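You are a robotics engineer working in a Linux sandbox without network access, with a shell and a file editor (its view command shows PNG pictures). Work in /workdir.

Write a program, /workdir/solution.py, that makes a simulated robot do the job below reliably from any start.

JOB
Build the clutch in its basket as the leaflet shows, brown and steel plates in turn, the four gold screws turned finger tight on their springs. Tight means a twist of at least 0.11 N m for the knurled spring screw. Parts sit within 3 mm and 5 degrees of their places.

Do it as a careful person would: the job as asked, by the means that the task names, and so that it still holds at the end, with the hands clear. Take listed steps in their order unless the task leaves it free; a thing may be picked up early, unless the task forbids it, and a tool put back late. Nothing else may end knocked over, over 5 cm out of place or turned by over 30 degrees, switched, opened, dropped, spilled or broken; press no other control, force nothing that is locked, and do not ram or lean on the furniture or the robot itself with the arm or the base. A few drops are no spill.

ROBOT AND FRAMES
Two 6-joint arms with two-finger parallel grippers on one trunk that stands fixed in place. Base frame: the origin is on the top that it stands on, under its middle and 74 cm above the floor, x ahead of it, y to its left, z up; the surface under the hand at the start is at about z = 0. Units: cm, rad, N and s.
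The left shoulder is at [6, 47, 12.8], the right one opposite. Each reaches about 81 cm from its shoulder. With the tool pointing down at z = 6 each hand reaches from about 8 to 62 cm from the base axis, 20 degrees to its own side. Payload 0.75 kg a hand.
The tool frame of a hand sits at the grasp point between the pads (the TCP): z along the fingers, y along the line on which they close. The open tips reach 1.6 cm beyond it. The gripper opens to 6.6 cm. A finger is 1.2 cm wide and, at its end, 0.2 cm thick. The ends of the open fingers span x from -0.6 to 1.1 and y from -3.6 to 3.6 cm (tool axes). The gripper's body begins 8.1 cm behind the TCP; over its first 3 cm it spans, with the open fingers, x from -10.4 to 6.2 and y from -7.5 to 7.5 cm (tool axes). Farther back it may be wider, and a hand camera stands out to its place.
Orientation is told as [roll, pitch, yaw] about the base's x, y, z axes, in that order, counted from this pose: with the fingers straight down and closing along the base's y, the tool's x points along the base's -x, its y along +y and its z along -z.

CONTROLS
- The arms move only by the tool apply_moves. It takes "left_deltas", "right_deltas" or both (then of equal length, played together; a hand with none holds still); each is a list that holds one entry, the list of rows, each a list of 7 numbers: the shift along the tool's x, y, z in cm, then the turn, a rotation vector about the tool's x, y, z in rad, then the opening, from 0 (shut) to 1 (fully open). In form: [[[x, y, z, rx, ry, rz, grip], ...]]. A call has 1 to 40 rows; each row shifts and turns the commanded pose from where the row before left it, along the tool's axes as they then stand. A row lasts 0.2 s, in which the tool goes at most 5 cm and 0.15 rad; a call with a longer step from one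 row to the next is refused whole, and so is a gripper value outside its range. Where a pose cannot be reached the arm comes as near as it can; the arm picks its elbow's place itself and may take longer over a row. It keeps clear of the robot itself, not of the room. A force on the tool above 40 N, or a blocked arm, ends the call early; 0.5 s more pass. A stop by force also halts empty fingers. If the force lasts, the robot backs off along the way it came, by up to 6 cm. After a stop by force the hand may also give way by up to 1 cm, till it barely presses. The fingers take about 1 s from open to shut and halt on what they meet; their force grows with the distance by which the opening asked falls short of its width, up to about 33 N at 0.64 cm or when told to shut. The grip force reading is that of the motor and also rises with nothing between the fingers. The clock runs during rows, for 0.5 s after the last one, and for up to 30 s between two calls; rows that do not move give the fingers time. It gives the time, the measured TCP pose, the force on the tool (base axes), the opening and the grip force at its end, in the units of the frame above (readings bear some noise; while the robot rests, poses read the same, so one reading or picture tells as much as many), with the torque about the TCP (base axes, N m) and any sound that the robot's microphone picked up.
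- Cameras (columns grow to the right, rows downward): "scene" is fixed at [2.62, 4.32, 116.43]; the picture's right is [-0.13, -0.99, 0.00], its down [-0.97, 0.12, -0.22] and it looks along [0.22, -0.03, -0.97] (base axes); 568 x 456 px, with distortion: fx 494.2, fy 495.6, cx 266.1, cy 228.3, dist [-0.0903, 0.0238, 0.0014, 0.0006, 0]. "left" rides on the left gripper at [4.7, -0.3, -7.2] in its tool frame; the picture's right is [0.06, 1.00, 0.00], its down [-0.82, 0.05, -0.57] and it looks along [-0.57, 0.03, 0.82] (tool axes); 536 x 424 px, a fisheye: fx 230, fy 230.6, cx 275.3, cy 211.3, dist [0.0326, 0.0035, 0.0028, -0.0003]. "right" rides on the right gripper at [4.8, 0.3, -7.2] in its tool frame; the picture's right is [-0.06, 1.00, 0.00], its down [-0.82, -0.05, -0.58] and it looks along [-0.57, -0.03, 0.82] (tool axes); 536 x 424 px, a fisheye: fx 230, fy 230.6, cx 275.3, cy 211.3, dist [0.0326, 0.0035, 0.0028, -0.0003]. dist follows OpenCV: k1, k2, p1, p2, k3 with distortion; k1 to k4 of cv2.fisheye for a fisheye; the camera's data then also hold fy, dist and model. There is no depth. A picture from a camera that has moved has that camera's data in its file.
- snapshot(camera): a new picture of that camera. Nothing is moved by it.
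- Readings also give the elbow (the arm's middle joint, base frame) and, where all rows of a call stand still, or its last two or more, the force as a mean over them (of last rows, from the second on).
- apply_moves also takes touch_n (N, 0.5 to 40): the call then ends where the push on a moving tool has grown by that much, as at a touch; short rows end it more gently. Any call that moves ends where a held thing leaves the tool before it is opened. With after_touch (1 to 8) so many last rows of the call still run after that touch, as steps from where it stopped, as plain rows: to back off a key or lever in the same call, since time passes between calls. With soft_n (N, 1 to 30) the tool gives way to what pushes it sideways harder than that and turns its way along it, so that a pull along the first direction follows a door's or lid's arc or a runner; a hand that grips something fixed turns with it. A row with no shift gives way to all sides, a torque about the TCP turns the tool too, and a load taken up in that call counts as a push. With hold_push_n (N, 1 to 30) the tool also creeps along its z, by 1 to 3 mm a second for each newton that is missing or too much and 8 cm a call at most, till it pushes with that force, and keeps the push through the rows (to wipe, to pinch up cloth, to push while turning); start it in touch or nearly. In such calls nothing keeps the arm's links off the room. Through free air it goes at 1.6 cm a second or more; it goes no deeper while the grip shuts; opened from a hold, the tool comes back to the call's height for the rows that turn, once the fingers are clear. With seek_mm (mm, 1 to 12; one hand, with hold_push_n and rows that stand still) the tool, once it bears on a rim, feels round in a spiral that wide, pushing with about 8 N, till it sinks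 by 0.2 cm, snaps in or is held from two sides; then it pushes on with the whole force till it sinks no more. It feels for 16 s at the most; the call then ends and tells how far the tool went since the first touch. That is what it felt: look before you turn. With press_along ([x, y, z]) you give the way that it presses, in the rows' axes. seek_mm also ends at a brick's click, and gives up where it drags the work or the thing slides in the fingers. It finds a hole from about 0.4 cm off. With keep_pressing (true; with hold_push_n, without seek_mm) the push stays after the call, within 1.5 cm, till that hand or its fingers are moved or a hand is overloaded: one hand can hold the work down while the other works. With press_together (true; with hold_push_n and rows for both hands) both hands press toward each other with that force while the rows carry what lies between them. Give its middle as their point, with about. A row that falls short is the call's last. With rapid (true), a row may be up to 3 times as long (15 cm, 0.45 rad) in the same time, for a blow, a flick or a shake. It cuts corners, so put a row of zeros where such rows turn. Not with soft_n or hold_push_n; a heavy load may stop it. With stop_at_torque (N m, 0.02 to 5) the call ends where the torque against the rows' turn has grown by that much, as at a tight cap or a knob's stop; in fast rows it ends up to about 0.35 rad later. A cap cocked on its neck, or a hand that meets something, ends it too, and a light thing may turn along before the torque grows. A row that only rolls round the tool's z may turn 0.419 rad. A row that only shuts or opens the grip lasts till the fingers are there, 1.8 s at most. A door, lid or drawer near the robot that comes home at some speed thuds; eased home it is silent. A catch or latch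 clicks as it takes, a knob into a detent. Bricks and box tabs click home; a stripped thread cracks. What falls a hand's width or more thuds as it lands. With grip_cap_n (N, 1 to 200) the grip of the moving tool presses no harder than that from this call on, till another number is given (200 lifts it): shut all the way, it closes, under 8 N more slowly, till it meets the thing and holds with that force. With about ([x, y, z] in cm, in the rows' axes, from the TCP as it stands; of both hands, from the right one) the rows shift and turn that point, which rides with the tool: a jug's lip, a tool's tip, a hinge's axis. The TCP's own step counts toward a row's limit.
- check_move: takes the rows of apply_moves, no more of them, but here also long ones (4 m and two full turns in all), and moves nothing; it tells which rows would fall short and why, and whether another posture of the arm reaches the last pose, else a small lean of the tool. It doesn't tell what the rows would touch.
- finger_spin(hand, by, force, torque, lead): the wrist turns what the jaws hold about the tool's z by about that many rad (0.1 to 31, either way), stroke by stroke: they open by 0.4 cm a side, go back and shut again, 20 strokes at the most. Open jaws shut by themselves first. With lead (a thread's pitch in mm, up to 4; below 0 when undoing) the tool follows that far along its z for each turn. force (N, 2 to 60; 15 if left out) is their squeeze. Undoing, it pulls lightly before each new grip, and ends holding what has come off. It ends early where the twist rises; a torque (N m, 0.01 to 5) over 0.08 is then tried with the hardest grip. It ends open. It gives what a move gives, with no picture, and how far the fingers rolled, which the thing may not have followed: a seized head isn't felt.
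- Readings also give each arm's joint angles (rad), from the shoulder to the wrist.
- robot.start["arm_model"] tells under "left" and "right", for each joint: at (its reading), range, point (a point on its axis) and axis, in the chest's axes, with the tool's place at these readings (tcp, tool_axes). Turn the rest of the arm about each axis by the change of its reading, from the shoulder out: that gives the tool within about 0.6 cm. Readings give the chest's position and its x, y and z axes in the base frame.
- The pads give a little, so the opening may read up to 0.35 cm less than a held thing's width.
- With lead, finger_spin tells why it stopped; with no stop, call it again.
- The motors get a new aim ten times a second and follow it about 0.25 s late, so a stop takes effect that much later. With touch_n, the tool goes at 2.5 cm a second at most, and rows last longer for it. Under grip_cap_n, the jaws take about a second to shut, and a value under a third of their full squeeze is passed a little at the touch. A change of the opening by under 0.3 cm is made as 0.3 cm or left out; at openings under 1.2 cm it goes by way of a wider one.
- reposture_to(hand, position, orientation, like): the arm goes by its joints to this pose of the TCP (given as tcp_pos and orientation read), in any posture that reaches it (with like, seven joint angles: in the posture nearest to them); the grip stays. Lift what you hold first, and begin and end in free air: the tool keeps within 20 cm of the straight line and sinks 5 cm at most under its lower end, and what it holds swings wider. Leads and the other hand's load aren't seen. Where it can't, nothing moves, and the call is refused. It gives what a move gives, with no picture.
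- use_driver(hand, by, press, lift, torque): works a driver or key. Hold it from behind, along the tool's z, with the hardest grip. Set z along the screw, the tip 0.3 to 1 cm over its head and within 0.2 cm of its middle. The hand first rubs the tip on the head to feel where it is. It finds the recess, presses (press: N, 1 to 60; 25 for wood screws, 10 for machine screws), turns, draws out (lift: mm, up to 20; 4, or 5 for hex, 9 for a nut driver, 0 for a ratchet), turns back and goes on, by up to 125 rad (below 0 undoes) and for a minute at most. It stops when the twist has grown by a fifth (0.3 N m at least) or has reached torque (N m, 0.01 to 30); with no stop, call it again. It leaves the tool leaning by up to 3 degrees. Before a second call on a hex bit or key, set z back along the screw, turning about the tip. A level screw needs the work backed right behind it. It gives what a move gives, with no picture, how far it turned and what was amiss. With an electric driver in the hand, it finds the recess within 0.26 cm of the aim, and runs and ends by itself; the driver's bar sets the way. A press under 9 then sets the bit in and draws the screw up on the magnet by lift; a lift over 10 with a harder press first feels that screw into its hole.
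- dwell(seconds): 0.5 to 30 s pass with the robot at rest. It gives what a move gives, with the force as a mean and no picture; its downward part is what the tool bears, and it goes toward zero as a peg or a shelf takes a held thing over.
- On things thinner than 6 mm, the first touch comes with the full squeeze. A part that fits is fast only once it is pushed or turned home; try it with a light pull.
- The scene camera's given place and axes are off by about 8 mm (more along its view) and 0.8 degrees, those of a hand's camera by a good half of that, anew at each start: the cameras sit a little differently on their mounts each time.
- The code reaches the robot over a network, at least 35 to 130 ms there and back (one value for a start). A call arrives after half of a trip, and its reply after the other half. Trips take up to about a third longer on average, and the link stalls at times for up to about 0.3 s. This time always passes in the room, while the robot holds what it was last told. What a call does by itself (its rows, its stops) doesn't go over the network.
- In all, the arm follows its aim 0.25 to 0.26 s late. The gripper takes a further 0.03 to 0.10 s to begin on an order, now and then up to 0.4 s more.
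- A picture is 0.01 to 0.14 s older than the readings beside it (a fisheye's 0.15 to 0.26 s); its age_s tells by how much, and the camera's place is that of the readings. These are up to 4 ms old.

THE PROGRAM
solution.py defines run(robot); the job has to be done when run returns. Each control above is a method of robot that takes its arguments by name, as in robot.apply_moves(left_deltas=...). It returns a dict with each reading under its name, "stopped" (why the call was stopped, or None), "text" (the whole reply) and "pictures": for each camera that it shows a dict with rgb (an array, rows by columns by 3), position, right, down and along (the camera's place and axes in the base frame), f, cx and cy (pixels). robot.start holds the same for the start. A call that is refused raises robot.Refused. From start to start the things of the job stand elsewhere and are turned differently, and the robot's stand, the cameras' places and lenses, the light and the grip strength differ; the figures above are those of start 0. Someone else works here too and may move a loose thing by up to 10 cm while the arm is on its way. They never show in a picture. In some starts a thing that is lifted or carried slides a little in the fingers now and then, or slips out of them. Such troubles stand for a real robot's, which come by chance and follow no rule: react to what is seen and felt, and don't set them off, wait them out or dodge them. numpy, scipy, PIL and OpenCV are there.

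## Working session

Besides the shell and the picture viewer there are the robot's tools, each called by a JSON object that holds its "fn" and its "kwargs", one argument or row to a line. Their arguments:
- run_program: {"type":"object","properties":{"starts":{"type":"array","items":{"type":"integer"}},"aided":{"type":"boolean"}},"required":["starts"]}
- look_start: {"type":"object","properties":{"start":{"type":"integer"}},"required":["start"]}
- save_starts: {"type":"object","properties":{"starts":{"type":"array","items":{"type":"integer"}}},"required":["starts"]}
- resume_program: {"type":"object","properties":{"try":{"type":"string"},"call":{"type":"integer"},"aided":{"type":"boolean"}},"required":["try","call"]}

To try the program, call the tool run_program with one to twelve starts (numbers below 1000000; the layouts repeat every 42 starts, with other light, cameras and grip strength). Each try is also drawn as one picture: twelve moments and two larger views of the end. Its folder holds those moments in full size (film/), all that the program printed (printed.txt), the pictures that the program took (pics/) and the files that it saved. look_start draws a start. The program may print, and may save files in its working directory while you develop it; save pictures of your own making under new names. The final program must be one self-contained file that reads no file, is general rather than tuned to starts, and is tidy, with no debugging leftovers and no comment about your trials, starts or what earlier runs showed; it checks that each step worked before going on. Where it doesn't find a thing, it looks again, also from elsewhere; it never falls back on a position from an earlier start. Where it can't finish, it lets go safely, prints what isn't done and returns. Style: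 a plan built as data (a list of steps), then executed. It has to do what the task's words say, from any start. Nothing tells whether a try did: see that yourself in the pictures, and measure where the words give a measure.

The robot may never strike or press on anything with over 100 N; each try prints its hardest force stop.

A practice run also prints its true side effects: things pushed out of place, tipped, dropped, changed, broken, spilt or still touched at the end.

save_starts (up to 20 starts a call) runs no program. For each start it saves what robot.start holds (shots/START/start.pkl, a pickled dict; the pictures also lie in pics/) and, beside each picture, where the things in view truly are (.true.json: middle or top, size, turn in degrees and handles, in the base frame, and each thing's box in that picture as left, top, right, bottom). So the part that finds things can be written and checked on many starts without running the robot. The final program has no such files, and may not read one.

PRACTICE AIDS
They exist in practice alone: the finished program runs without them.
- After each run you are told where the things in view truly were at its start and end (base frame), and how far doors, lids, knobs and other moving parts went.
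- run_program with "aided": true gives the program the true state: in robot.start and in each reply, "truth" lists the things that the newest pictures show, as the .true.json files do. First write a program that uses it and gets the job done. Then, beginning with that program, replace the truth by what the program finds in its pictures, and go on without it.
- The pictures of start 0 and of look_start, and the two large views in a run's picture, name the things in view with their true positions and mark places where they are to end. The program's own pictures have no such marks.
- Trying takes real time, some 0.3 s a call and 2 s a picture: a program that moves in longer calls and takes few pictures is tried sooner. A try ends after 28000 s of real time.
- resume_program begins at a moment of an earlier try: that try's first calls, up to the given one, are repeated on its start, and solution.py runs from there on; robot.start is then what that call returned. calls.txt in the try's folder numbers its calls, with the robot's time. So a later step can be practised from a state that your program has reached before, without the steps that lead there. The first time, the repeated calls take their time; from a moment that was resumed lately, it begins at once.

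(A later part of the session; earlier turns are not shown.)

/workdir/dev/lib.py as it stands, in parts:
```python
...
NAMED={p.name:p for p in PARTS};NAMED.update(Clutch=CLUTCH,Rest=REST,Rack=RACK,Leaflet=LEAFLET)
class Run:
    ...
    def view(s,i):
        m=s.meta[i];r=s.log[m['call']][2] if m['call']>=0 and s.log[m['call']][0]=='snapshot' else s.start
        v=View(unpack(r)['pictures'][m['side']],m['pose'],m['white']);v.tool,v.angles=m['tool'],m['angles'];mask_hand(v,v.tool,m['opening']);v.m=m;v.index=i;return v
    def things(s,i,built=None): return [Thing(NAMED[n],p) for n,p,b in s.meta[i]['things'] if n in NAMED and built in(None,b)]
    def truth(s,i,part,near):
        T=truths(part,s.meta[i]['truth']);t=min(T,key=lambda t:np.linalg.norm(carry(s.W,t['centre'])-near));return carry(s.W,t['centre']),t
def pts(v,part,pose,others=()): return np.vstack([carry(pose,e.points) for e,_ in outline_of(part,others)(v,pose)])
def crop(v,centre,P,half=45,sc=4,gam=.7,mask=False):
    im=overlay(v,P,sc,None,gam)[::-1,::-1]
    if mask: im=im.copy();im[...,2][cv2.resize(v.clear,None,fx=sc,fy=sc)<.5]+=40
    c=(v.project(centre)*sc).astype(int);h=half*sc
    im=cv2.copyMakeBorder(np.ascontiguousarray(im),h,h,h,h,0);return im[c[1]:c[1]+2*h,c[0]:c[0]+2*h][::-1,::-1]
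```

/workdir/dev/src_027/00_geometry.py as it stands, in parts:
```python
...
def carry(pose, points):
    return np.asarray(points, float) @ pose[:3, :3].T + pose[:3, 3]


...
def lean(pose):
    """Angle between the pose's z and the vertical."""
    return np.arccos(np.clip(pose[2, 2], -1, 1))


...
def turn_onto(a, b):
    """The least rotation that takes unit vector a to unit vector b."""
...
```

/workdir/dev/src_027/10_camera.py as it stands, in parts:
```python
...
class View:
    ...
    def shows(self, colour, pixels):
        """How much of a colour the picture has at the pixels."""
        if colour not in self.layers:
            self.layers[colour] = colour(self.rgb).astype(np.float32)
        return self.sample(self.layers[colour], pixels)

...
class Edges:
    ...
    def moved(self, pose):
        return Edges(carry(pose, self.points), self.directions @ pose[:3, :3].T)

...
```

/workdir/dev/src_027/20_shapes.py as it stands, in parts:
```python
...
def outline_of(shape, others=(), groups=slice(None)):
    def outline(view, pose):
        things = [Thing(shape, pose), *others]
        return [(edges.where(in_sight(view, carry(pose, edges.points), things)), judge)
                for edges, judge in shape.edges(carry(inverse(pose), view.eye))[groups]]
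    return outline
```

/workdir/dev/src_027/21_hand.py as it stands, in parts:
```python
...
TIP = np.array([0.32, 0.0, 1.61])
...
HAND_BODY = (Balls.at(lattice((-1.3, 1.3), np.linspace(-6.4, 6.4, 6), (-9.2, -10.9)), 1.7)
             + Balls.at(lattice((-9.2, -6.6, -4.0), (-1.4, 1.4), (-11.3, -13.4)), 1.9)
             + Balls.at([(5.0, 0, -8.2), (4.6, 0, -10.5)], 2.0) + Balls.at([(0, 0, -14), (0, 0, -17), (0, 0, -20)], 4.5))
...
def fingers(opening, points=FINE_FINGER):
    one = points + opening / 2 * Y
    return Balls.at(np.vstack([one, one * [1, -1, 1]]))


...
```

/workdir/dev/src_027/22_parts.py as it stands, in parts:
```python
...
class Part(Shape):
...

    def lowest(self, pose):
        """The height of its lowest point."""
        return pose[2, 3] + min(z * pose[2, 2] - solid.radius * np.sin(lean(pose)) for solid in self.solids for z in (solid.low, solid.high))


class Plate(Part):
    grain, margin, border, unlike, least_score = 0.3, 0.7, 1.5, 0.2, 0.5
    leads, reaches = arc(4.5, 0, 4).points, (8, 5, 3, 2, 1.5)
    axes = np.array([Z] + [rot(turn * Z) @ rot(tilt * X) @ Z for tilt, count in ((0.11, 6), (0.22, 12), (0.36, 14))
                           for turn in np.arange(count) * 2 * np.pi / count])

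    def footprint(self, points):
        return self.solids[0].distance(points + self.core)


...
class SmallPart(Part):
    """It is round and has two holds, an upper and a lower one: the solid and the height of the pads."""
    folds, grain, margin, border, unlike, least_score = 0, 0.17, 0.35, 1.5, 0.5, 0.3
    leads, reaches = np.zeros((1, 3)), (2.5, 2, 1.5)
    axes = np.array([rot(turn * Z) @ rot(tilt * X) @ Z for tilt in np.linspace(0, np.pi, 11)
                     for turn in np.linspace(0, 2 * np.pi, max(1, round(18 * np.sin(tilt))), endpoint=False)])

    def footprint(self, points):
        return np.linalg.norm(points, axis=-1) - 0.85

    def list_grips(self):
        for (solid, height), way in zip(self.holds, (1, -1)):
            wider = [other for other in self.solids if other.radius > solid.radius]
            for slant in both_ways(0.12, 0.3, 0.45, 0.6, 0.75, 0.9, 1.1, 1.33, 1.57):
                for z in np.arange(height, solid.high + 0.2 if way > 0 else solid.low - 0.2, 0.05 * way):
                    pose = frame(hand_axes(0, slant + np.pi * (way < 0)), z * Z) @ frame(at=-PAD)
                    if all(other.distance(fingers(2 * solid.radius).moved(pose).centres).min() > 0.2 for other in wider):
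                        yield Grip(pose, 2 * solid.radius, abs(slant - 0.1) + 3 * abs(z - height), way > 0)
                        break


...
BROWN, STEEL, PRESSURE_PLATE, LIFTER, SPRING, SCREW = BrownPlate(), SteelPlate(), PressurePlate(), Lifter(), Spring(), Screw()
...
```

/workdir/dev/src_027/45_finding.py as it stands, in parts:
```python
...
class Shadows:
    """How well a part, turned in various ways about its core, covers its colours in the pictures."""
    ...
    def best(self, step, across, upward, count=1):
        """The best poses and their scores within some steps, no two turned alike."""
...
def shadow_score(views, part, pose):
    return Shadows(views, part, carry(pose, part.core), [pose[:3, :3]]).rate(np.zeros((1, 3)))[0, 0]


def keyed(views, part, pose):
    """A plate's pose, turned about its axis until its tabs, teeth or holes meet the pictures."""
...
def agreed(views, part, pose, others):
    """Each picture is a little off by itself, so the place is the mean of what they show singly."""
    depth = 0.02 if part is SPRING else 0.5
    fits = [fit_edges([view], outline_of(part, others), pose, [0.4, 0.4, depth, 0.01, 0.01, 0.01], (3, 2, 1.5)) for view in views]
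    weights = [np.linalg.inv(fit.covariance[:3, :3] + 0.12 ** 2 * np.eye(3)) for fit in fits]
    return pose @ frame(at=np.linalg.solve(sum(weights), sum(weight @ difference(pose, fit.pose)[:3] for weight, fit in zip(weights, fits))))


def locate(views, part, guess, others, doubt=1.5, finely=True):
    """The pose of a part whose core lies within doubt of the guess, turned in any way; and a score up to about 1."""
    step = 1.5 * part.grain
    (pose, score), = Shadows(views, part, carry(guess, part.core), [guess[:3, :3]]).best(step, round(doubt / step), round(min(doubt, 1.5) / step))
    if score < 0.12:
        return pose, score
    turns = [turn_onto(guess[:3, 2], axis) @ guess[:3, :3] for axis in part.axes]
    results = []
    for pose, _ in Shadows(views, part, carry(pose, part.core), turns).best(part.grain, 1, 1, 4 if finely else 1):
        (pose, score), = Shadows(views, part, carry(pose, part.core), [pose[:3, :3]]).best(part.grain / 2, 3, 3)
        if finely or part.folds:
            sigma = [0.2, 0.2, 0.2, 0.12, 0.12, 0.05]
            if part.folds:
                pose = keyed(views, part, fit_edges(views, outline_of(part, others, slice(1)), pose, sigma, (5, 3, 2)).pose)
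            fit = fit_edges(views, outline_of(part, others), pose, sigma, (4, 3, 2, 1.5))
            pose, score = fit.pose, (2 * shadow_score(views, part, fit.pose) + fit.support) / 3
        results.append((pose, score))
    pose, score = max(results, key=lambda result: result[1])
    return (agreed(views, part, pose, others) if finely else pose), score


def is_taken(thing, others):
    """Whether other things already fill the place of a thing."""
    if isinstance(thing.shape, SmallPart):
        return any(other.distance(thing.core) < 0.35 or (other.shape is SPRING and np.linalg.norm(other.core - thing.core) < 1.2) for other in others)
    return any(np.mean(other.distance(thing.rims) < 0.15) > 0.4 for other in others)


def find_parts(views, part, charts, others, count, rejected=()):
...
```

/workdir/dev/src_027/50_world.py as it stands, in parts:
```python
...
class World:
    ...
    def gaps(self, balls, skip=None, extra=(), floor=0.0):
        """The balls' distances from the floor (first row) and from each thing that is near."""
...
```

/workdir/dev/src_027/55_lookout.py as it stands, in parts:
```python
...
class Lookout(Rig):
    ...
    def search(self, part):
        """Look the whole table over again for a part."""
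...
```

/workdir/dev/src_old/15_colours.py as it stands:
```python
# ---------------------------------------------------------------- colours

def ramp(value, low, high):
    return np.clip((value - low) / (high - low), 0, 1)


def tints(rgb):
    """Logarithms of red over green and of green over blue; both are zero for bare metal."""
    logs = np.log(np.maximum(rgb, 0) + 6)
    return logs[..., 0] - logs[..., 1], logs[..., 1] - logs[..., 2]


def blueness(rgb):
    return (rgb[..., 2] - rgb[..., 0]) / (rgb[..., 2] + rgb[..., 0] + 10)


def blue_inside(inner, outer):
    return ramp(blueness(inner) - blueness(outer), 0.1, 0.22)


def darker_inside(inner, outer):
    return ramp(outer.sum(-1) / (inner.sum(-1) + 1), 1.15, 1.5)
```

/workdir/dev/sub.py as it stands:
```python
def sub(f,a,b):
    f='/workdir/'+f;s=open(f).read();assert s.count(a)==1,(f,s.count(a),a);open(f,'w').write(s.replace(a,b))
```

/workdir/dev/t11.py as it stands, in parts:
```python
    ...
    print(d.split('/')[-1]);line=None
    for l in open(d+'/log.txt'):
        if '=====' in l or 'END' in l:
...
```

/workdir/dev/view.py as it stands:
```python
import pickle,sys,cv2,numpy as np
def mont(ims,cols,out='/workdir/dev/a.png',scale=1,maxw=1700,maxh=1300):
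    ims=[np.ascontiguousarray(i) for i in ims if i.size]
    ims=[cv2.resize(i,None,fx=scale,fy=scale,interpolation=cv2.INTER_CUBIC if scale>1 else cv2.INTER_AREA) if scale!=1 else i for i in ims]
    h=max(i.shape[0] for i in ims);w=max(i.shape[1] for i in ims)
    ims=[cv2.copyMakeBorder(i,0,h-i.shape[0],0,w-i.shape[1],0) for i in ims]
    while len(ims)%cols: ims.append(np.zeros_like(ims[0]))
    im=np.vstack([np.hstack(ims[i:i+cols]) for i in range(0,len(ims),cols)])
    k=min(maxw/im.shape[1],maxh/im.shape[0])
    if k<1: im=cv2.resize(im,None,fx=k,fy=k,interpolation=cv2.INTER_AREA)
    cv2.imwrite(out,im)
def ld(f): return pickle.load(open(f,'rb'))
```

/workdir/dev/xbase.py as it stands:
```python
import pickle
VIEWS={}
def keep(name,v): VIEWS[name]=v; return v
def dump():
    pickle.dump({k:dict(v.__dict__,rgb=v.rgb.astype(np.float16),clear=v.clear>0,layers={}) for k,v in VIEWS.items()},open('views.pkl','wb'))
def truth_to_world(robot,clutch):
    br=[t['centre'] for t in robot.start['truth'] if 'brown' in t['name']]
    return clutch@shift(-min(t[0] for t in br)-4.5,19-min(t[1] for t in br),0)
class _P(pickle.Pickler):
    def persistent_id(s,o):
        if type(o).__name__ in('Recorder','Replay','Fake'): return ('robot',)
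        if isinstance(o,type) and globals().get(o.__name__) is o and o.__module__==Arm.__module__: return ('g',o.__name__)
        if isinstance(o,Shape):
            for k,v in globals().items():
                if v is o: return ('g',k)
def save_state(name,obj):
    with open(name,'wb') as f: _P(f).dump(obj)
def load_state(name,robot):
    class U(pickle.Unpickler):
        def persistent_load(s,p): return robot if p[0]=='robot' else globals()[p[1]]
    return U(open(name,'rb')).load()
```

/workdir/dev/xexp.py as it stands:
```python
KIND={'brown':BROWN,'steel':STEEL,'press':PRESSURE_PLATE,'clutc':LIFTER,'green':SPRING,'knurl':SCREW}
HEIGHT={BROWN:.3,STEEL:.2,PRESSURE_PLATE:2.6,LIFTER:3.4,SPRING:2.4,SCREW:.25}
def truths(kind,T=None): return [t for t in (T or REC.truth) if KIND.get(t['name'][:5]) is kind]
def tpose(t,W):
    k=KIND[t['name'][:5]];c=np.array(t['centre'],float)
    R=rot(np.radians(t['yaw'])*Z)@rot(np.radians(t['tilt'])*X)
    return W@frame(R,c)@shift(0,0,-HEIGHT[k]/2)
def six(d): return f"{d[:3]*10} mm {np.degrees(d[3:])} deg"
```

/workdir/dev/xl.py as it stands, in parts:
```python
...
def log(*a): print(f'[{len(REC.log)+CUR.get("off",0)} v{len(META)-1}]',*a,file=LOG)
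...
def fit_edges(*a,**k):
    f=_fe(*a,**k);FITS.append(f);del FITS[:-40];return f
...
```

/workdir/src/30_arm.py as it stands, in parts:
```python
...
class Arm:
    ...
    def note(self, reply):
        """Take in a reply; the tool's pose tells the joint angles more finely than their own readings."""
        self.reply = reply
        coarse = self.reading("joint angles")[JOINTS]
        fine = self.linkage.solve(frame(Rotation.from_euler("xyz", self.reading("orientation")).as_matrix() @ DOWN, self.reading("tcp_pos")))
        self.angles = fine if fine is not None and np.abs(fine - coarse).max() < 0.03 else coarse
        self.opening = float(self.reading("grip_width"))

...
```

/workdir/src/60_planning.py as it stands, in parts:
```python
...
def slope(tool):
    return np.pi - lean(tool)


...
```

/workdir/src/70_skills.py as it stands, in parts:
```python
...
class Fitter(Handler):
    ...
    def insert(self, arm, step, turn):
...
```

View /workdir/dev/a.png

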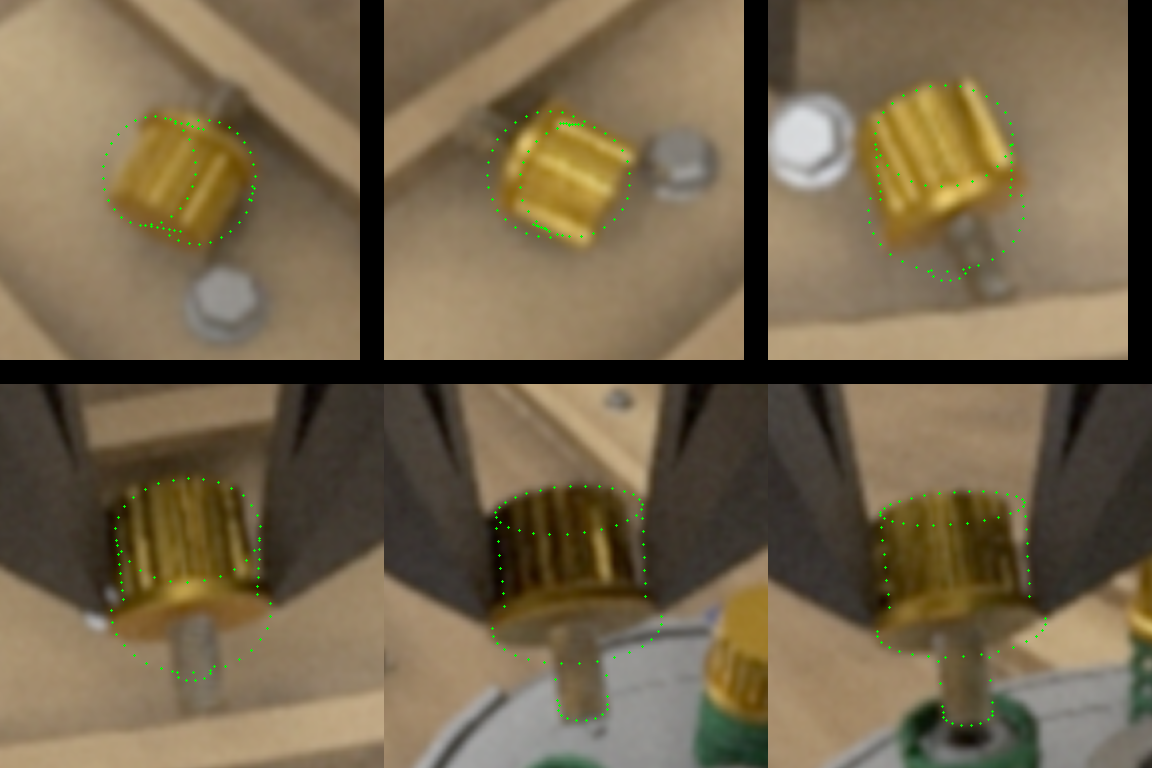

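```bash
cd /workdir/dev; grep -h "locate" ../runs/02[4-7]*/log.txt | awk '{print $4,$5}' | cut -d'[' -f1 | sort | uniq -c; grep -H "locate screw" ../runs/02[4-7]*/log.txt | sed 's/.*runs\///; s/\/log.txt//' | awk '{$4="";$3="";print}' | cut -c1-130 | sort -t' ' -k1,1 | awk '{print}' | sed 's/  */ /g' | head -70; cat > t16.py <<'E'
from lib import *
R=Run('027_start6');V=[R.view(i) for i in(179,180)];others=[t for t in R.things(180) if np.linalg.norm(t.core-[30.1,-17.4,1.3])>1.5]
guess=[t for t in R.things(180,False) if t.shape is SCREW and np.linalg.norm(t.core-[30.1,-17.4,1.3])<1.5][0].pose
print('guess',carry(guess,SCREW.core),guess[:3,2],R.truth(180,SCREW,carry(guess,SCREW.core)))
part=SCREW;step=1.5*part.grain
(pose,score),=Shadows(V,part,carry(guess,part.core),[guess[:3,:3]]).best(step,round(1.5/step),round(1.5/step));print(carry(pose,part.core),score)
turns=[turn_onto(guess[:3,2],axis)@guess[:3,:3] for axis in part.axes]
for pose,s0 in Shadows(V,part,carry(pose,part.core),turns).best(part.grain,1,1,14):
    (pose,score),=Shadows(V,part,carry(pose,part.core),[pose[:3,:3]]).best(part.grain/2,3,3)
    fit=fit_edges(V,outline_of(part,others),pose,[.2,.2,.2,.12,.12,.05],(4,3,2,1.5));sh=shadow_score(V,part,fit.pose)
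    print('%.2f %.2f'%(s0,score),pose[:3,2].round(2),'->',carry(fit.pose,part.core).round(2),fit.pose[:3,2].round(2),'sh %.2f sup %.2f tot %.2f'%(sh,fit.support,(2*sh+fit.support)/3))
E
python t16.py
```

```text
     31 brown plate
      9 lifter 
     11 pressure plate
     36 screw 
     40 spring 
     21 steel plate
025_start0:[604 v173] [27.6 -9.8 0.8] score 0.93 truth err [0.4 0.1 1.2] tilt 180/180 yaw 61
025_start33:[1010 v177] [ 54.2 -26.9 0.9] score 0.98 truth err [-0. 0.2 1.4] tilt 180/180 yaw -38
025_start33:[1630 v197] [ 57.6 -36.6 0.8] score 0.99 truth err [0.1 0.6 1.1] tilt 180/180 yaw -25
025_start33:[2083 v213] [ 55.4 -41.9 0.8] score 1.00 truth err [-0.1 0.7 0.8] tilt 180/180 yaw 76
025_start33:[562 v159] [41.1 -7.8 2.2] score 0.81 truth err [-0.4 -0.1 1.4] tilt 97/95 yaw 94
025_start7:[217 v81] [ 24.8 -15.9 2.3] score 0.87 truth err [-0.5 -0.6 2.3] tilt 102/101 yaw 94
025_start7:[617 v174] [36. 0.3 0.8] score 0.96 truth err [ 0.4 -1.1 -0.1] tilt 178/178 yaw 147
027_start10:[570 v154] [44.1 -9.7 1.1] score 0.99 truth err [-0.7 0. 1.4] tilt 156/156 yaw 167
027_start10:[705 v168] [ 47.3 -30.2 0.8] score 0.99 truth err [-1. 0.6 0.5] tilt 180/180 yaw 161
027_start10:[821 v183] [ 6.5 -31.3 0.7] score 0.98 truth err [ 0.4 0.5 -0.2] tilt 180/180 yaw 146
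027_start10:[830 v186] [ 47.5 -39.1 0.7] score 0.99 truth err [-0.6 0.7 -0.2] tilt 180/180 yaw -106
027_start10:[979 v204] [ 6.5 -31.3 0.7] score -0.12 truth err [ 86.5 -10.7 -0.2] tilt 180/180 yaw 135
027_start10:[991 v210] [ -2.1 -30.2 0.7] score 0.99 truth err [ 0.6 0.4 -0.2] tilt 180/180 yaw 135
027_start19:[1057 v215] [14.6 3. 1. ] score 0.88 truth err [0.6 0.3 0.7] tilt 97/96 yaw -70
027_start19:[223 v76] [ 26.8 -44.2 1.4] score 0.93 truth err [-0.9 0.7 2.3] tilt 103/102 yaw -13
027_start19:[615 v171] [ 38.3 -17. 2. ] score 0.76 truth err [-0.3 1. 0. ] tilt 97/100 yaw -81
027_start19:[745 v185] [ 24.7 -20.4 0.8] score 0.86 truth err [ 0.2 0.6 -0.7] tilt 97/100 yaw -164
027_start19:[917 v200] [ 43.7 -35. 0.7] score 0.99 truth err [-0.8 0.2 0.1] tilt 180/180 yaw -38
027_start29:[494 v144] [41.5 -7.4 0.8] score 0.99 truth err [0.2 0.1 0.3] tilt 180/180 yaw -109
027_start29:[614 v158] [ 17.6 -20.1 0.8] score 0.98 truth err [0.8 0.1 0.4] tilt 180/179 yaw 59
027_start29:[793 v177] [ 28.5 -41.3 1. ] score 0.87 truth err [0.7 0.1 1.6] tilt 97/94 yaw 139
027_start29:[925 v194] [ 40.1 -49.5 0.8] score 0.97 truth err [ 0.5 -0.1 0.9] tilt 180/179 yaw -85
027_start30:[1181 v213] [ 38.3 -40.9 0.9] score 0.99 truth err [0.5 0.1 1.5] tilt 180/180 yaw -41
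027_start30:[635 v164] [48.1 -5.3 0.8] score 0.98 truth err [0.4 0.9 0.3] tilt 180/180 yaw -122
027_start30:[837 v179] [ 41.6 -30.1 0.8] score 0.98 truth err [-0.1 0.6 1.1] tilt 180/180 yaw 162
027_start30:[983 v193] [ 53.3 -34.7 0.8] score 1.01 truth err [0.9 0.7 1. ] tilt 180/180 yaw -87
027_start35:[495 v145] [40.6 -3.7 2.3] score 0.84 truth err [-0. -0.2 2.7] tilt 97/96 yaw -69
027_start35:[646 v159] [30.8 -7.4 2.4] score 0.83 truth err [ 0.1 -1. 3.2] tilt 97/96 yaw -1
027_start35:[774 v172] [ 52.2 -17.5 0.9] score 0.99 truth err [-0.2 0.2 1.5] tilt 180/180 yaw 48
027_start35:[924 v187] [ 30.2 -27.4 0.8] score 0.83 truth err [ 0.7 -0. -0. ] tilt 98/97 yaw 56
027_start6:[1092 v223] [16. 5. 1.3] score 0.62 truth err [ 0.2 5.2 -0.8] tilt 97/27 yaw 160
027_start6:[1108 v226] [15.7 5.3 1. ] score 0.80 truth err [ 1. -0.2 1.2] tilt 97/94 yaw 131
027_start6:[574 v165] [ 30.4 -11.6 0.9] score 0.83 truth err [0.5 0.7 0.5] tilt 98/96 yaw -162
027_start6:[712 v180] [ 30.1 -17.4 1.3] score 0.71 truth err [-0.9 -0.9 -2.9] tilt 96/37 yaw -75
027_start6:[803 v194] [ 42.1 -21.6 0.9] score 0.97 truth err [0.7 0.1 1.8] tilt 180/180 yaw -80
027_start6:[930 v208] [ 54.5 -12.4 0.9] score 0.99 truth err [0.5 0.6 2.2] tilt 180/180 yaw 29Traceback (most recent call last):
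  File "/workdir/dev/t16.py", line 2, in <module>
    R=Run('027_start6');V=[R.view(i) for i in(179,180)];others=[t for t in R.things(180) if np.linalg.norm(t.core-[30.1,-17.4,1.3])>1.5]
                                                                                                           ^^^^^^
  File "/workdir/src/20_shapes.py", line 140, in core
    return carry(self.pose, self.shape.core)
                            ^^^^^^^^^^^^^^^
AttributeError: 'Clutch' object has no attribute 'core'
```

```bash
cd /workdir/dev; cat > t16.py <<'E'
from lib import *
def case(R,i):
    name,res=R.meta[i]['located'];part=NAMED[name];T=R.things(i);L=R.things(i,False)
    me=min((t for t in T if t.shape is part),key=lambda t:np.linalg.norm(t.core-carry(res,part.core)))
    return [R.view(i-1),R.view(i)],part,me.pose,[t for t in T if t is not me]
if __name__=='__main__':
  R=Run('027_start6');ims=[]
  for i in (180,223):
    V,part,guess,others=case(R,i);step=1.5*part.grain
    print('guess',carry(guess,SCREW.core),guess[:3,2],R.truth(i,SCREW,carry(guess,SCREW.core))[0])
    (pose,score),=Shadows(V,part,carry(guess,part.core),[guess[:3,:3]]).best(step,round(1.5/step),round(1.5/step));print(carry(pose,part.core),score)
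    turns=[turn_onto(guess[:3,2],axis)@guess[:3,:3] for axis in part.axes];res=[]
    for pose,s0 in Shadows(V,part,carry(pose,part.core),turns).best(part.grain,1,1,12):
        (pose,score),=Shadows(V,part,carry(pose,part.core),[pose[:3,:3]]).best(part.grain/2,3,3)
        fit=fit_edges(V,outline_of(part,others),pose,[.2,.2,.2,.12,.12,.05],(4,3,2,1.5));sh=shadow_score(V,part,fit.pose)
        print('%.2f %.2f'%(s0,score),pose[:3,2].round(2),'->',carry(fit.pose,part.core).round(2),fit.pose[:3,2].round(2),'sh %.2f sup %.2f tot %.2f'%(sh,fit.support,(2*sh+fit.support)/3));res.append((2*sh+fit.support,fit.pose))
    best=max(res,key=lambda r:r[0])[1]
    for v in V:
        ims.append(crop(v,carry(best,SCREW.core),[pts(v,SCREW,best)],36,4))
        w=copy.copy(v) if 0 else v;rgb=v.rgb;g=np.stack(np.meshgrid(np.arange(rgb.shape[1]),np.arange(rgb.shape[0])),-1).astype(np.float32)
        v.rgb=255*np.stack([v.shows(gold,g),v.shows(grey,g),0*v.shows(grey,g)],-1);ims.append(crop(v,carry(best,SCREW.core),[],36,4));v.rgb=rgb
  mont(ims,4)
E
python t16.py; cat ../src/15_colours.py
```

```text
guess [ 29.915 -17.6     1.555] [0.915 0.26  0.309] [ 30.463 -17.374   1.2  ]
[ 29.915 -17.6     1.3  ] 0.6517886542302121
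0.78 0.79 [-0.48  0.65  0.59] -> [ 30.12 -17.41   1.18] [-0.5   0.7   0.51] sh 0.78 sup 0.54 tot 0.70
0.77 0.77 [-0.32 -0.49  0.81] -> [ 30.1  -17.64   1.64] [-0.2  -0.29  0.93] sh 0.73 sup 0.50 tot 0.65
0.77 0.77 [-0.58  0.08  0.81] -> [ 30.04 -17.41   1.41] [-0.58  0.13  0.8 ] sh 0.77 sup 0.59 tot 0.71
0.77 0.77 [ 0.   -0.81  0.59] -> [ 30.16 -17.37   1.19] [ 0.2  -0.83  0.52] sh 0.71 sup 0.59 tot 0.67
0.75 0.77 [-0.98 -0.17  0.  ] -> [ 30.12 -17.47   1.22] [-0.93 -0.35 -0.13] sh 0.78 sup 0.77 tot 0.78
0.74 0.75 [0.64 0.77 0.  ] -> [ 30.04 -17.65   1.52] [ 0.66  0.75 -0.  ] sh 0.72 sup 0.44 tot 0.63
0.73 0.75 [0.44 0.38 0.81] -> [ 30.27 -17.42   1.17] [0.54 0.53 0.66] sh 0.72 sup 0.49 tot 0.64
0.73 0.75 [0.8  0.08 0.59] -> [ 30.19 -17.45   1.23] [0.79 0.15 0.6 ] sh 0.75 sup 0.55 tot 0.69
0.71 0.73 [ 0.34 -0.94  0.  ] -> [ 30.16 -17.34   1.21] [ 0.3  -0.95  0.02] sh 0.70 sup 0.55 tot 0.65
0.71 0.71 [0.98 0.17 0.  ] -> [ 30.08 -17.47   1.18] [0.96 0.28 0.05] sh 0.72 sup 0.49 tot 0.65
0.71 0.73 [0. 0. 1.] -> [ 30.11 -17.46   1.51] [-0.02  0.05  1.  ] sh 0.72 sup 0.49 tot 0.64
0.71 0.73 [-0.34  0.94  0.  ] -> [ 30.25 -17.57   1.05] [-0.37  0.9  -0.25] sh 0.66 sup 0.50 tot 0.60
guess [15.   3.   1.7] [0. 0. 1.] [15.787  4.51   1.   ]
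[16.02  4.53  1.7 ] 0.27937172521516357
0.57 0.70 [ 0.   -0.59  0.81] -> [15.74  4.93  1.26] [ 0.1  -0.53  0.84] sh 0.61 sup 0.42 tot 0.55
0.51 0.71 [ 0.53 -0.24  0.81] -> [16.04  4.95  1.42] [ 0.43 -0.14  0.89] sh 0.68 sup 0.50 tot 0.62
0.47 0.69 [-0.17  0.79 -0.59] -> [15.78  4.85  1.25] [-0.1   0.85 -0.52] sh 0.66 sup 0.42 tot 0.58
0.47 0.73 [0. 0. 1.] -> [15.75  5.05  1.39] [ 0.09 -0.01  1.  ] sh 0.68 sup 0.45 tot 0.60
0.46 0.65 [-0.34 -0.89  0.31] -> [15.83  4.94  1.17] [-0.19 -0.93  0.32] sh 0.67 sup 0.32 tot 0.55
0.45 0.70 [0.17 0.79 0.59] -> [15.82  4.94  1.02] [0.11 0.89 0.44] sh 0.73 sup 0.55 tot 0.67
0.45 0.59 [ 0.5   0.81 -0.31] -> [15.71  4.95  1.24] [ 0.32  0.87 -0.39] sh 0.58 sup 0.33 tot 0.50
0.45 0.59 [-0.76  0.57 -0.31] -> [15.92  4.91  1.11] [-0.75  0.53 -0.4 ] sh 0.56 sup 0.39 tot 0.50
0.44 0.66 [0.76 0.57 0.31] -> [15.98  4.95  1.25] [0.8  0.51 0.31] sh 0.65 sup 0.37 tot 0.56
0.44 0.70 [0.44 0.38 0.81] -> [15.95  4.91  1.29] [0.4  0.38 0.84] sh 0.63 sup 0.49 tot 0.59
0.44 0.67 [-0.48  0.65  0.59] -> [15.75  4.97  1.02] [-0.36  0.56  0.75] sh 0.57 sup 0.46 tot 0.53
0.43 0.73 [-0.34  0.94  0.  ] -> [15.81  4.98  1.02] [-0.16  0.98 -0.1 ] sh 0.82 sup 0.80 tot 0.81
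# ---------------------------------------------------------------- colours (each from 0 to 1)

def ramp(value, low, high):
    return np.clip((value - low) / (high - low), 0, 1)


def tints(rgb):
    """Logarithms of red over green and of green over blue; both are zero for bare metal."""
    logs = np.log(np.maximum(rgb, 0) + 6)
    return logs[..., 0] - logs[..., 1], logs[..., 1] - logs[..., 2]


def brown(rgb):
    red, yellow = tints(rgb)
    return ramp(red - 0.45 * yellow, 0.12, 0.18) * ramp(yellow, 0.1, 0.2)


def gold(rgb):
    red, yellow = tints(rgb)
    return ramp(yellow - red, 0.2, 0.34) * ramp(red, -0.08, 0.02)


def green(rgb):
    red, yellow = tints(rgb)
    return ramp(red, 0.08, -0.2) * ramp(yellow, 0.05, 0.2)


def grey(rgb):
    red, yellow = tints(rgb)
    return ramp(np.abs(red + yellow), 0.42, 0.22) * ramp(np.abs(red - yellow), 0.3, 0.18) * ramp(rgb[..., 1], 30, 55)


def light_wood(rgb):
    """Wood that is lighter than the wood round it."""
    wood = (1 - np.maximum.reduce([colour(rgb) for colour in (brown, gold, green, grey)])) * ramp(tints(rgb)[1], 0.1, 0.2)
    shade = np.log(rgb[..., 1] + 10)
    usual = cv2.GaussianBlur(shade * wood, (0, 0), 14) / (cv2.GaussianBlur(wood, (0, 0), 14) + 1e-3)
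    return 0.4 + wood * (ramp(shade - usual, -0.1, 0.15) - 0.4)


def blueness(rgb):
    return (rgb[..., 2] - rgb[..., 0]) / (rgb[..., 2] + rgb[..., 0] + 10)


def blue_inside(inner, outer):
    return ramp(blueness(inner) - blueness(outer), 0.1, 0.22)


def grey_inside(inner, outer):
    return ramp(grey(inner) - grey(outer), 0.2, 0.6)


def green_ends(inner, outer):
    return ramp(green(inner) - green(outer), 0.0, 0.4)


def gold_ends(inner, outer):
    return ramp(gold(inner) - gold(outer), 0.0, 0.4)


def darker_inside(inner, outer):
    return ramp(outer.sum(-1) / (inner.sum(-1) + 1), 1.15, 1.5)
```

View /workdir/dev/a.png

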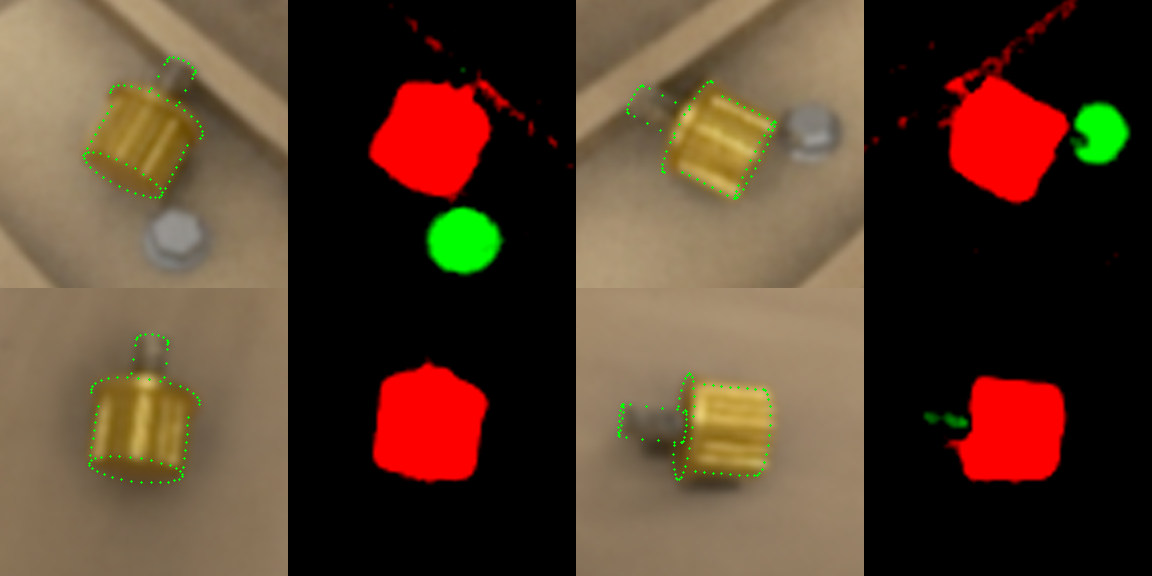

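```bash
cd /workdir; python - <<'E'
import sys;sys.path.insert(0,'dev')
from sub import sub
s=open('src/45_finding.py').read()
a=s.index('def locate(');b=s.index('def is_taken')
s=s[:a]+'''def locate(views, part, guess, others, doubt=1.5, finely=True):
    """The pose of a part whose core lies within doubt of the guess, turned in any way; and a score up to about 1."""
    step, pose = 1.5 * part.grain, guess
    for _ in range(1 + finely):
        (pose, score), = Shadows(views, part, carry(pose, part.core), [pose[:3, :3]]).best(step, round(doubt / step), round(doubt / step))
        if score > 0.5:
            break
    if score < 0.12:
        return pose, score
    turns = [turn_onto(guess[:3, 2], axis) @ guess[:3, :3] for axis in part.axes]
    results = []
    for pose, _ in Shadows(views, part, carry(pose, part.core), turns).best(part.grain, 1, 1, part.guesses if finely else 1):
        (pose, score), = Shadows(views, part, carry(pose, part.core), [pose[:3, :3]]).best(part.grain / 2, 3, 3)
        if finely or part.folds:
            sigma = [0.2, 0.2, 0.2, 0.12, 0.12, 0.05]
            if part.folds:
                pose = keyed(views, part, fit_edges(views, outline_of(part, others, slice(1)), pose, sigma, (5, 3, 2)).pose)
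            fit = fit_edges(views, outline_of(part, others), pose, sigma, (4, 3, 2, 1.5))
            pose, score = fit.pose, shadow_score(views, part, fit.pose)
            score += part.edge_share * (fit.support - score)
        results.append((pose, score))
        if len(results) >= 4 and max(score for _, score in results) > 0.86:
            break
    pose, score = max(results, key=lambda result: result[1] + 0.04 * part.is_steady(result[0]))
    return (agreed(views, part, pose, others) if finely else pose), score


'''+s[b:]
open('src/45_finding.py','w').write(s)
sub('src/22_parts.py','''    def lowest(self, pose):''','''    def is_steady(self, pose):
        return min(abs(lean(pose) - stance) for stance in self.stances) < 0.15

    def lowest(self, pose):''')
sub('src/22_parts.py','''    grain, margin, border, unlike, least_score = 0.3, 0.7, 1.5, 0.2, 0.5
''','''    grain, margin, border, unlike, guesses, edge_share, least_score = 0.3, 0.7, 1.5, 0.2, 4, 0.33, 0.5
''')
sub('src/22_parts.py','''    folds, grain, margin, border, unlike, least_score = 0, 0.17, 0.35, 1.5, 0.5, 0.3
    leads, reaches = np''','''    grain, margin, border, unlike, guesses, edge_share, least_score = 0.17, 0.35, 1.5, 0.45, 36, 0.5, 0.3
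    folds, leads, reaches = 0, np''')
E
grep -n "doubt=\|locate(" src/*.py; cat > dev/t17.py <<'E'
from t16 import *
kinds=sys.argv[1].split(',')
for pat in sys.argv[2:]:
  for d in sorted(glob.glob('/workdir/runs/'+pat+'*')):
    try: R=Run(d.split('/')[-1])
    except Exception as e: continue
    out=[]
    for i,m in enumerate(R.meta):
        if 'located' in m and m['located'][0].split()[0] in kinds:
            V,part,guess,others=case(R,i);t0=time.time();pose,sc=locate(V,part,guess,others);c,t=R.truth(i,part,carry(pose,part.core))
            e=np.linalg.norm(carry(pose,HEIGHT[part]/2*Z)-c)*10;tl=np.degrees(lean(pose));dt=abs(tl-t['tilt'])
            if part is SPRING: dt=min(dt,abs(180-tl-t['tilt']))
            out.append(f"{'!!' if (e>3.5 or dt>8) and sc>.5 else ''}{part.name[:3]}{i}:{sc:.2f} e{e:.0f} {t['tilt']}/{tl:.0f} {time.time()-t0:.0f}s")
    print(d.split('/')[-1],' | '.join(out),flush=True)
E
cd dev; python t17.py screw,lifter,spring 025 027
```

```text
src/45_finding.py:151:def locate(views, part, guess, others, doubt=1.5, finely=True):
src/45_finding.py:198:            thing.pose, score = locate(chosen, part, thing.pose, others, finely=False)
src/55_lookout.py:157:        pose, score = locate(self.close_views(thing), thing.shape, thing.pose, others)
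025_start0 lif98:0.85 e1 0/0 1s | spr123:0.90 e1 0/0 0s | spr133:0.87 e2 0/0 0s | spr147:0.87 e1 0/0 0s | spr156:0.94 e1 0/0 0s | spr159:-0.00 e89 0/0 0s | spr165:0.91 e2 0/0 0s | scr173:0.91 e1 180/180 0s
025_start33 lif93:0.88 e1 0/1 0s | spr120:0.87 e2 0/1 0s | spr130:0.82 e3 0/1 1s | spr141:0.82 e2 0/1 1s | spr150:0.86 e2 0/0 1s | scr159:0.81 e1 97/95 1s | scr177:0.97 e1 180/180 0s | scr197:0.98 e1 180/180 0s | scr213:0.99 e1 180/180 0s
025_start7 scr81:0.84 e2 102/101 1s | lif103:0.90 e1 0/0 0s | spr133:0.84 e1 0/1 1s | spr146:0.80 e0 0/3 1s | spr156:0.88 e2 0/1 0s | spr166:0.89 e2 0/1 0s | scr174:0.93 e1 178/178 0s
027_start10 lif83:0.83 e2 0/0 1s | spr110:0.88 e1 0/0 0s | spr122:0.88 e1 0/0 0s | spr130:0.88 e1 0/0 0s | spr138:0.93 e1 0/0 0s | scr154:0.96 e2 156/156 0s | scr168:0.97 e1 180/180 0s | scr183:0.97 e1 180/180 0s | scr186:0.96 e1 180/180 0s | scr204:-0.12 e87 180/180 0s | scr210:0.97 e1 180/180 0s
027_start19 scr76:0.89 e3 103/102 0s | lif98:0.87 e3 0/0 0s | spr138:0.85 e2 0/1 1s | spr146:0.85 e2 0/1 1s | spr155:0.91 e1 0/0 0s | spr163:0.91 e1 0/0 0s | scr171:0.73 e1 97/100 1s | scr185:0.83 e1 97/100 1s | scr200:0.97 e1 180/180 0s | scr215:0.87 e1 97/96 0s
027_start29 lif85:0.86 e2 0/1 0s | spr108:0.86 e1 0/1 0s | spr117:0.92 e2 0/1 0s | spr126:0.89 e2 0/0 0s | spr135:0.92 e1 0/1 0s | scr144:0.97 e0 180/180 0s | scr158:0.96 e1 180/179 0s | scr177:0.84 e2 97/94 1s | scr194:0.95 e1 180/179 0s
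027_start30 lif90:0.66 e2 107/105 1s | spr118:0.91 e0 0/0 0s | spr137:0.83 e2 0/0 0s | spr146:0.88 e2 0/0 0s | spr154:0.86 e2 0/1 0s | scr164:0.97 e1 180/180 0s | scr179:0.97 e1 180/180 0s | scr193:1.00 e2 180/180 0s | scr213:0.98 e2 180/180 0s
027_start35 lif90:0.79 e1 0/0 1s | spr108:0.88 e1 0/0 0s | spr116:0.94 e1 0/1 0s | spr129:0.93 e0 0/1 0s | spr137:0.90 e1 0/1 0s | scr145:0.85 e3 97/96 1s | scr159:0.83 e3 97/96 1s | scr172:0.96 e2 180/180 0s | scr187:0.83 e1 98/97 1s
027_start6 lif85:0.85 e2 0/0 1s | spr116:0.89 e2 0/1 0s | spr124:0.80 e2 0/1 1s | spr135:0.90 e3 0/1 0s | spr138:0.76 e2 0/1 1s | spr150:-0.01 e68 0/1 0s | spr156:0.88 e2 0/0 0s | scr165:0.79 e1 98/96 1s | scr180:0.78 e1 96/97 1s | scr194:0.95 e2 180/180 0s | scr208:0.96 e2 180/180 0s | scr223:0.82 e2 97/96 1s | scr226:0.80 e2 97/94 1s
```

```bash
cd /workdir; python - <<'E'
import glob,re
from collections import defaultdict
W=defaultdict(list);H=defaultdict(list)
for f in sorted(glob.glob('runs/02[57]*/log.txt')):
    for l in open(f):
        m=re.search(r'PICK (\w+)',l)
        if m: p=m[1]
        m=re.search(r'grasp \w+ w (\S+) of (\S+)',l)
        if m: W[p,m[2]].append(float(m[1]))
        m=re.search(r'hold .* max (\S+) n',l)
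        if m: H[p].append(float(m[1]))
import numpy as np
for k in sorted(W): print(k,len(W[k]),min(W[k]),np.median(W[k]),max(W[k]),sorted(W[k])[-3:])
for k in H: print(k,len(H[k]),np.percentile(H[k],[0,2,10,25,50,90]).round(2))
E
```

```text
('brown', '1.97') 31 1.86 1.87 1.89 [1.89, 1.89, 1.89]
('lifter', '0.74') 1 0.68 0.68 0.68 [0.68]
('lifter', '1.16') 9 1.05 1.05 1.09 [1.06, 1.07, 1.09]
('pressure', '2.58') 9 2.53 2.55 2.56 [2.55, 2.55, 2.56]
('screw', '0.58') 30 0.35 0.38 0.4 [0.39, 0.4, 0.4]
('screw', '1.62') 33 1.41 1.45 1.74 [1.47, 1.52, 1.74]
('spring', '1.7') 36 1.63 1.66 1.68 [1.68, 1.68, 1.68]
('steel', '1.17') 13 1.05 1.07 1.09 [1.08, 1.09, 1.09]
('steel', '1.55') 6 1.44 1.45 1.46 [1.45, 1.45, 1.46]
brown 127 [0.61 0.67 0.74 0.78 0.82 0.88]
steel 84 [0.67 0.68 0.75 0.79 0.84 0.89]
lifter 101 [0.62 0.64 0.69 0.72 0.76 0.82]
pressure 65 [0.68 0.68 0.71 0.75 0.78 0.85]
spring 213 [0.56 0.69 0.75 0.81 0.85 0.93]
screw 263 [0.6  0.61 0.69 0.76 0.82 0.89]
```

```bash
cd /workdir/dev; python - <<'E'
from lib import *
R=Run('027_start6');B=load_state(sorted(glob.glob(R.dir+'/state13*'))[0],None);arm=B.arms[0]
for i in range(772,790):
    n,k,r=R.log[i]
    if n=='snapshot' or isinstance(r,str): continue
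    arm.note(r);print(i,n[:5],len(k.get('right_deltas',[[]])[0]),arm.angles.round(2),carry(arm.tool,TIP).round(1),'slope %.2f'%slope(arm.tool),r['right_force'],(r['stopped'] or '')[:30],'room %.1f'%B.world.gaps((fingers(arm.opening)+HAND_BODY).moved(arm.tool)).min())
import glob
print([ (d.split('/')[-1],[ (i,round(float(x[2]['stopped'].split(' at ')[1].split()[0]))) for i,x in enumerate(ld(d+'/rec.pkl')[1]) if not isinstance(x[2],str) and 'passed its limit' in (x[2].get('stopped') or '')]) for d in sorted(glob.glob('/workdir/runs/02[57]*'))])
E
```

```text
772 apply 0 [1.08 0.23 1.63 0.01 0.57 0.07] [32.5  2.4 15.8] slope 0.75 [0.5, 1.6, -4.7]  room 5.2
773 apply 25 [1.09 0.33 2.16 1.58 0.78 0.85] [13.3 -2.1  2.7] slope 0.92 [1.5, 1.9, 2.4]  room 0.9
775 apply 9 [1.13 0.38 2.11 1.64 0.74 0.84] [13.1  0.1  2. ] slope 0.93 [-2.0, -18.8, 22.1]  room 0.2
776 apply 6 [1.12 0.38 2.11 1.65 0.75 0.83] [13.1  0.2  2.1] slope 0.94 [1.0, -18.6, 25.6]  room 0.2
777 apply 6 [1.13 0.38 2.11 1.66 0.75 0.83] [13.1  0.4  2.2] slope 0.95 [-0.7, -21.7, 26.4]  room 0.1
778 apply 8 [1.13 0.38 2.1  1.67 0.74 0.83] [13.3  0.5  2.3] slope 0.95 [-1.0, 1.7, -0.5] stopped in row 7 (right hand): room 0.2
779 repos 0 [1.13 0.38 2.1  1.67 0.74 0.83] [13.2  0.5  2.2] slope 0.95 [-2.7, -5.0, 0.1]  room 0.1
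780 apply 3 [1.12 0.38 2.1  1.68 0.75 0.83] [13.3  0.6  2.4] slope 0.95 [1.7, 2.1, -1.1]  room 0.2
781 apply 10 [1.12 0.27 2.09 1.54 0.74 1.01] [13.4  0.6  6.3] slope 0.95 [-1.1, -1.0, -6.3]  room 4.2
782 apply 0 [1.12 0.27 2.09 1.54 0.74 1.01] [13.4  0.6  6.4] slope 0.95 [-0.9, -1.1, -6.0]  room 4.2
783 apply 13 [1.26 0.23 2.36 2.57 0.48 0.37] [15.  -2.5  2.6] slope 0.94 [2.2, 1.6, 2.4]  room 0.7
785 apply 9 [1.28 0.27 2.31 2.64 0.48 0.32] [15.5 -0.8  2.2] slope 0.95 [-1.5, 0.8, -1.1] stopped in row 7 (right hand): room 0.1
786 repos 0 [1.27 0.27 2.31 2.64 0.48 0.33] [15.4 -0.8  2.2] slope 0.95 [-0.1, -2.6, -2.2]  room 0.1
787 apply 3 [1.28 0.27 2.31 2.66 0.48 0.31] [15.6 -0.8  2.3] slope 0.95 [1.0, -1.2, 0.3]  room 0.1
788 apply 9 [1.28 0.15 2.29 2.46 0.35 0.52] [15.7 -0.9  6.3] slope 0.94 [1.6, 0.7, -5.8]  room 4.2
789 apply 0 [1.28 0.15 2.29 2.46 0.35 0.52] [15.7 -0.8  6.4] slope 0.95 [0.9, 0.8, -4.4]  room 4.3
[('025_start0', []), ('025_start33', [(1437, 40)]), ('025_start7', [(1417, 54), (1950, 58)]), ('027_start10', []), ('027_start19', []), ('027_start29', [(1100, 47)]), ('027_start30', [(949, 40), (1135, 41), (1343, 60), (1380, 40)]), ('027_start35', [(1160, 40)]), ('027_start6', [(778, 46), (785, 45)])]
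```

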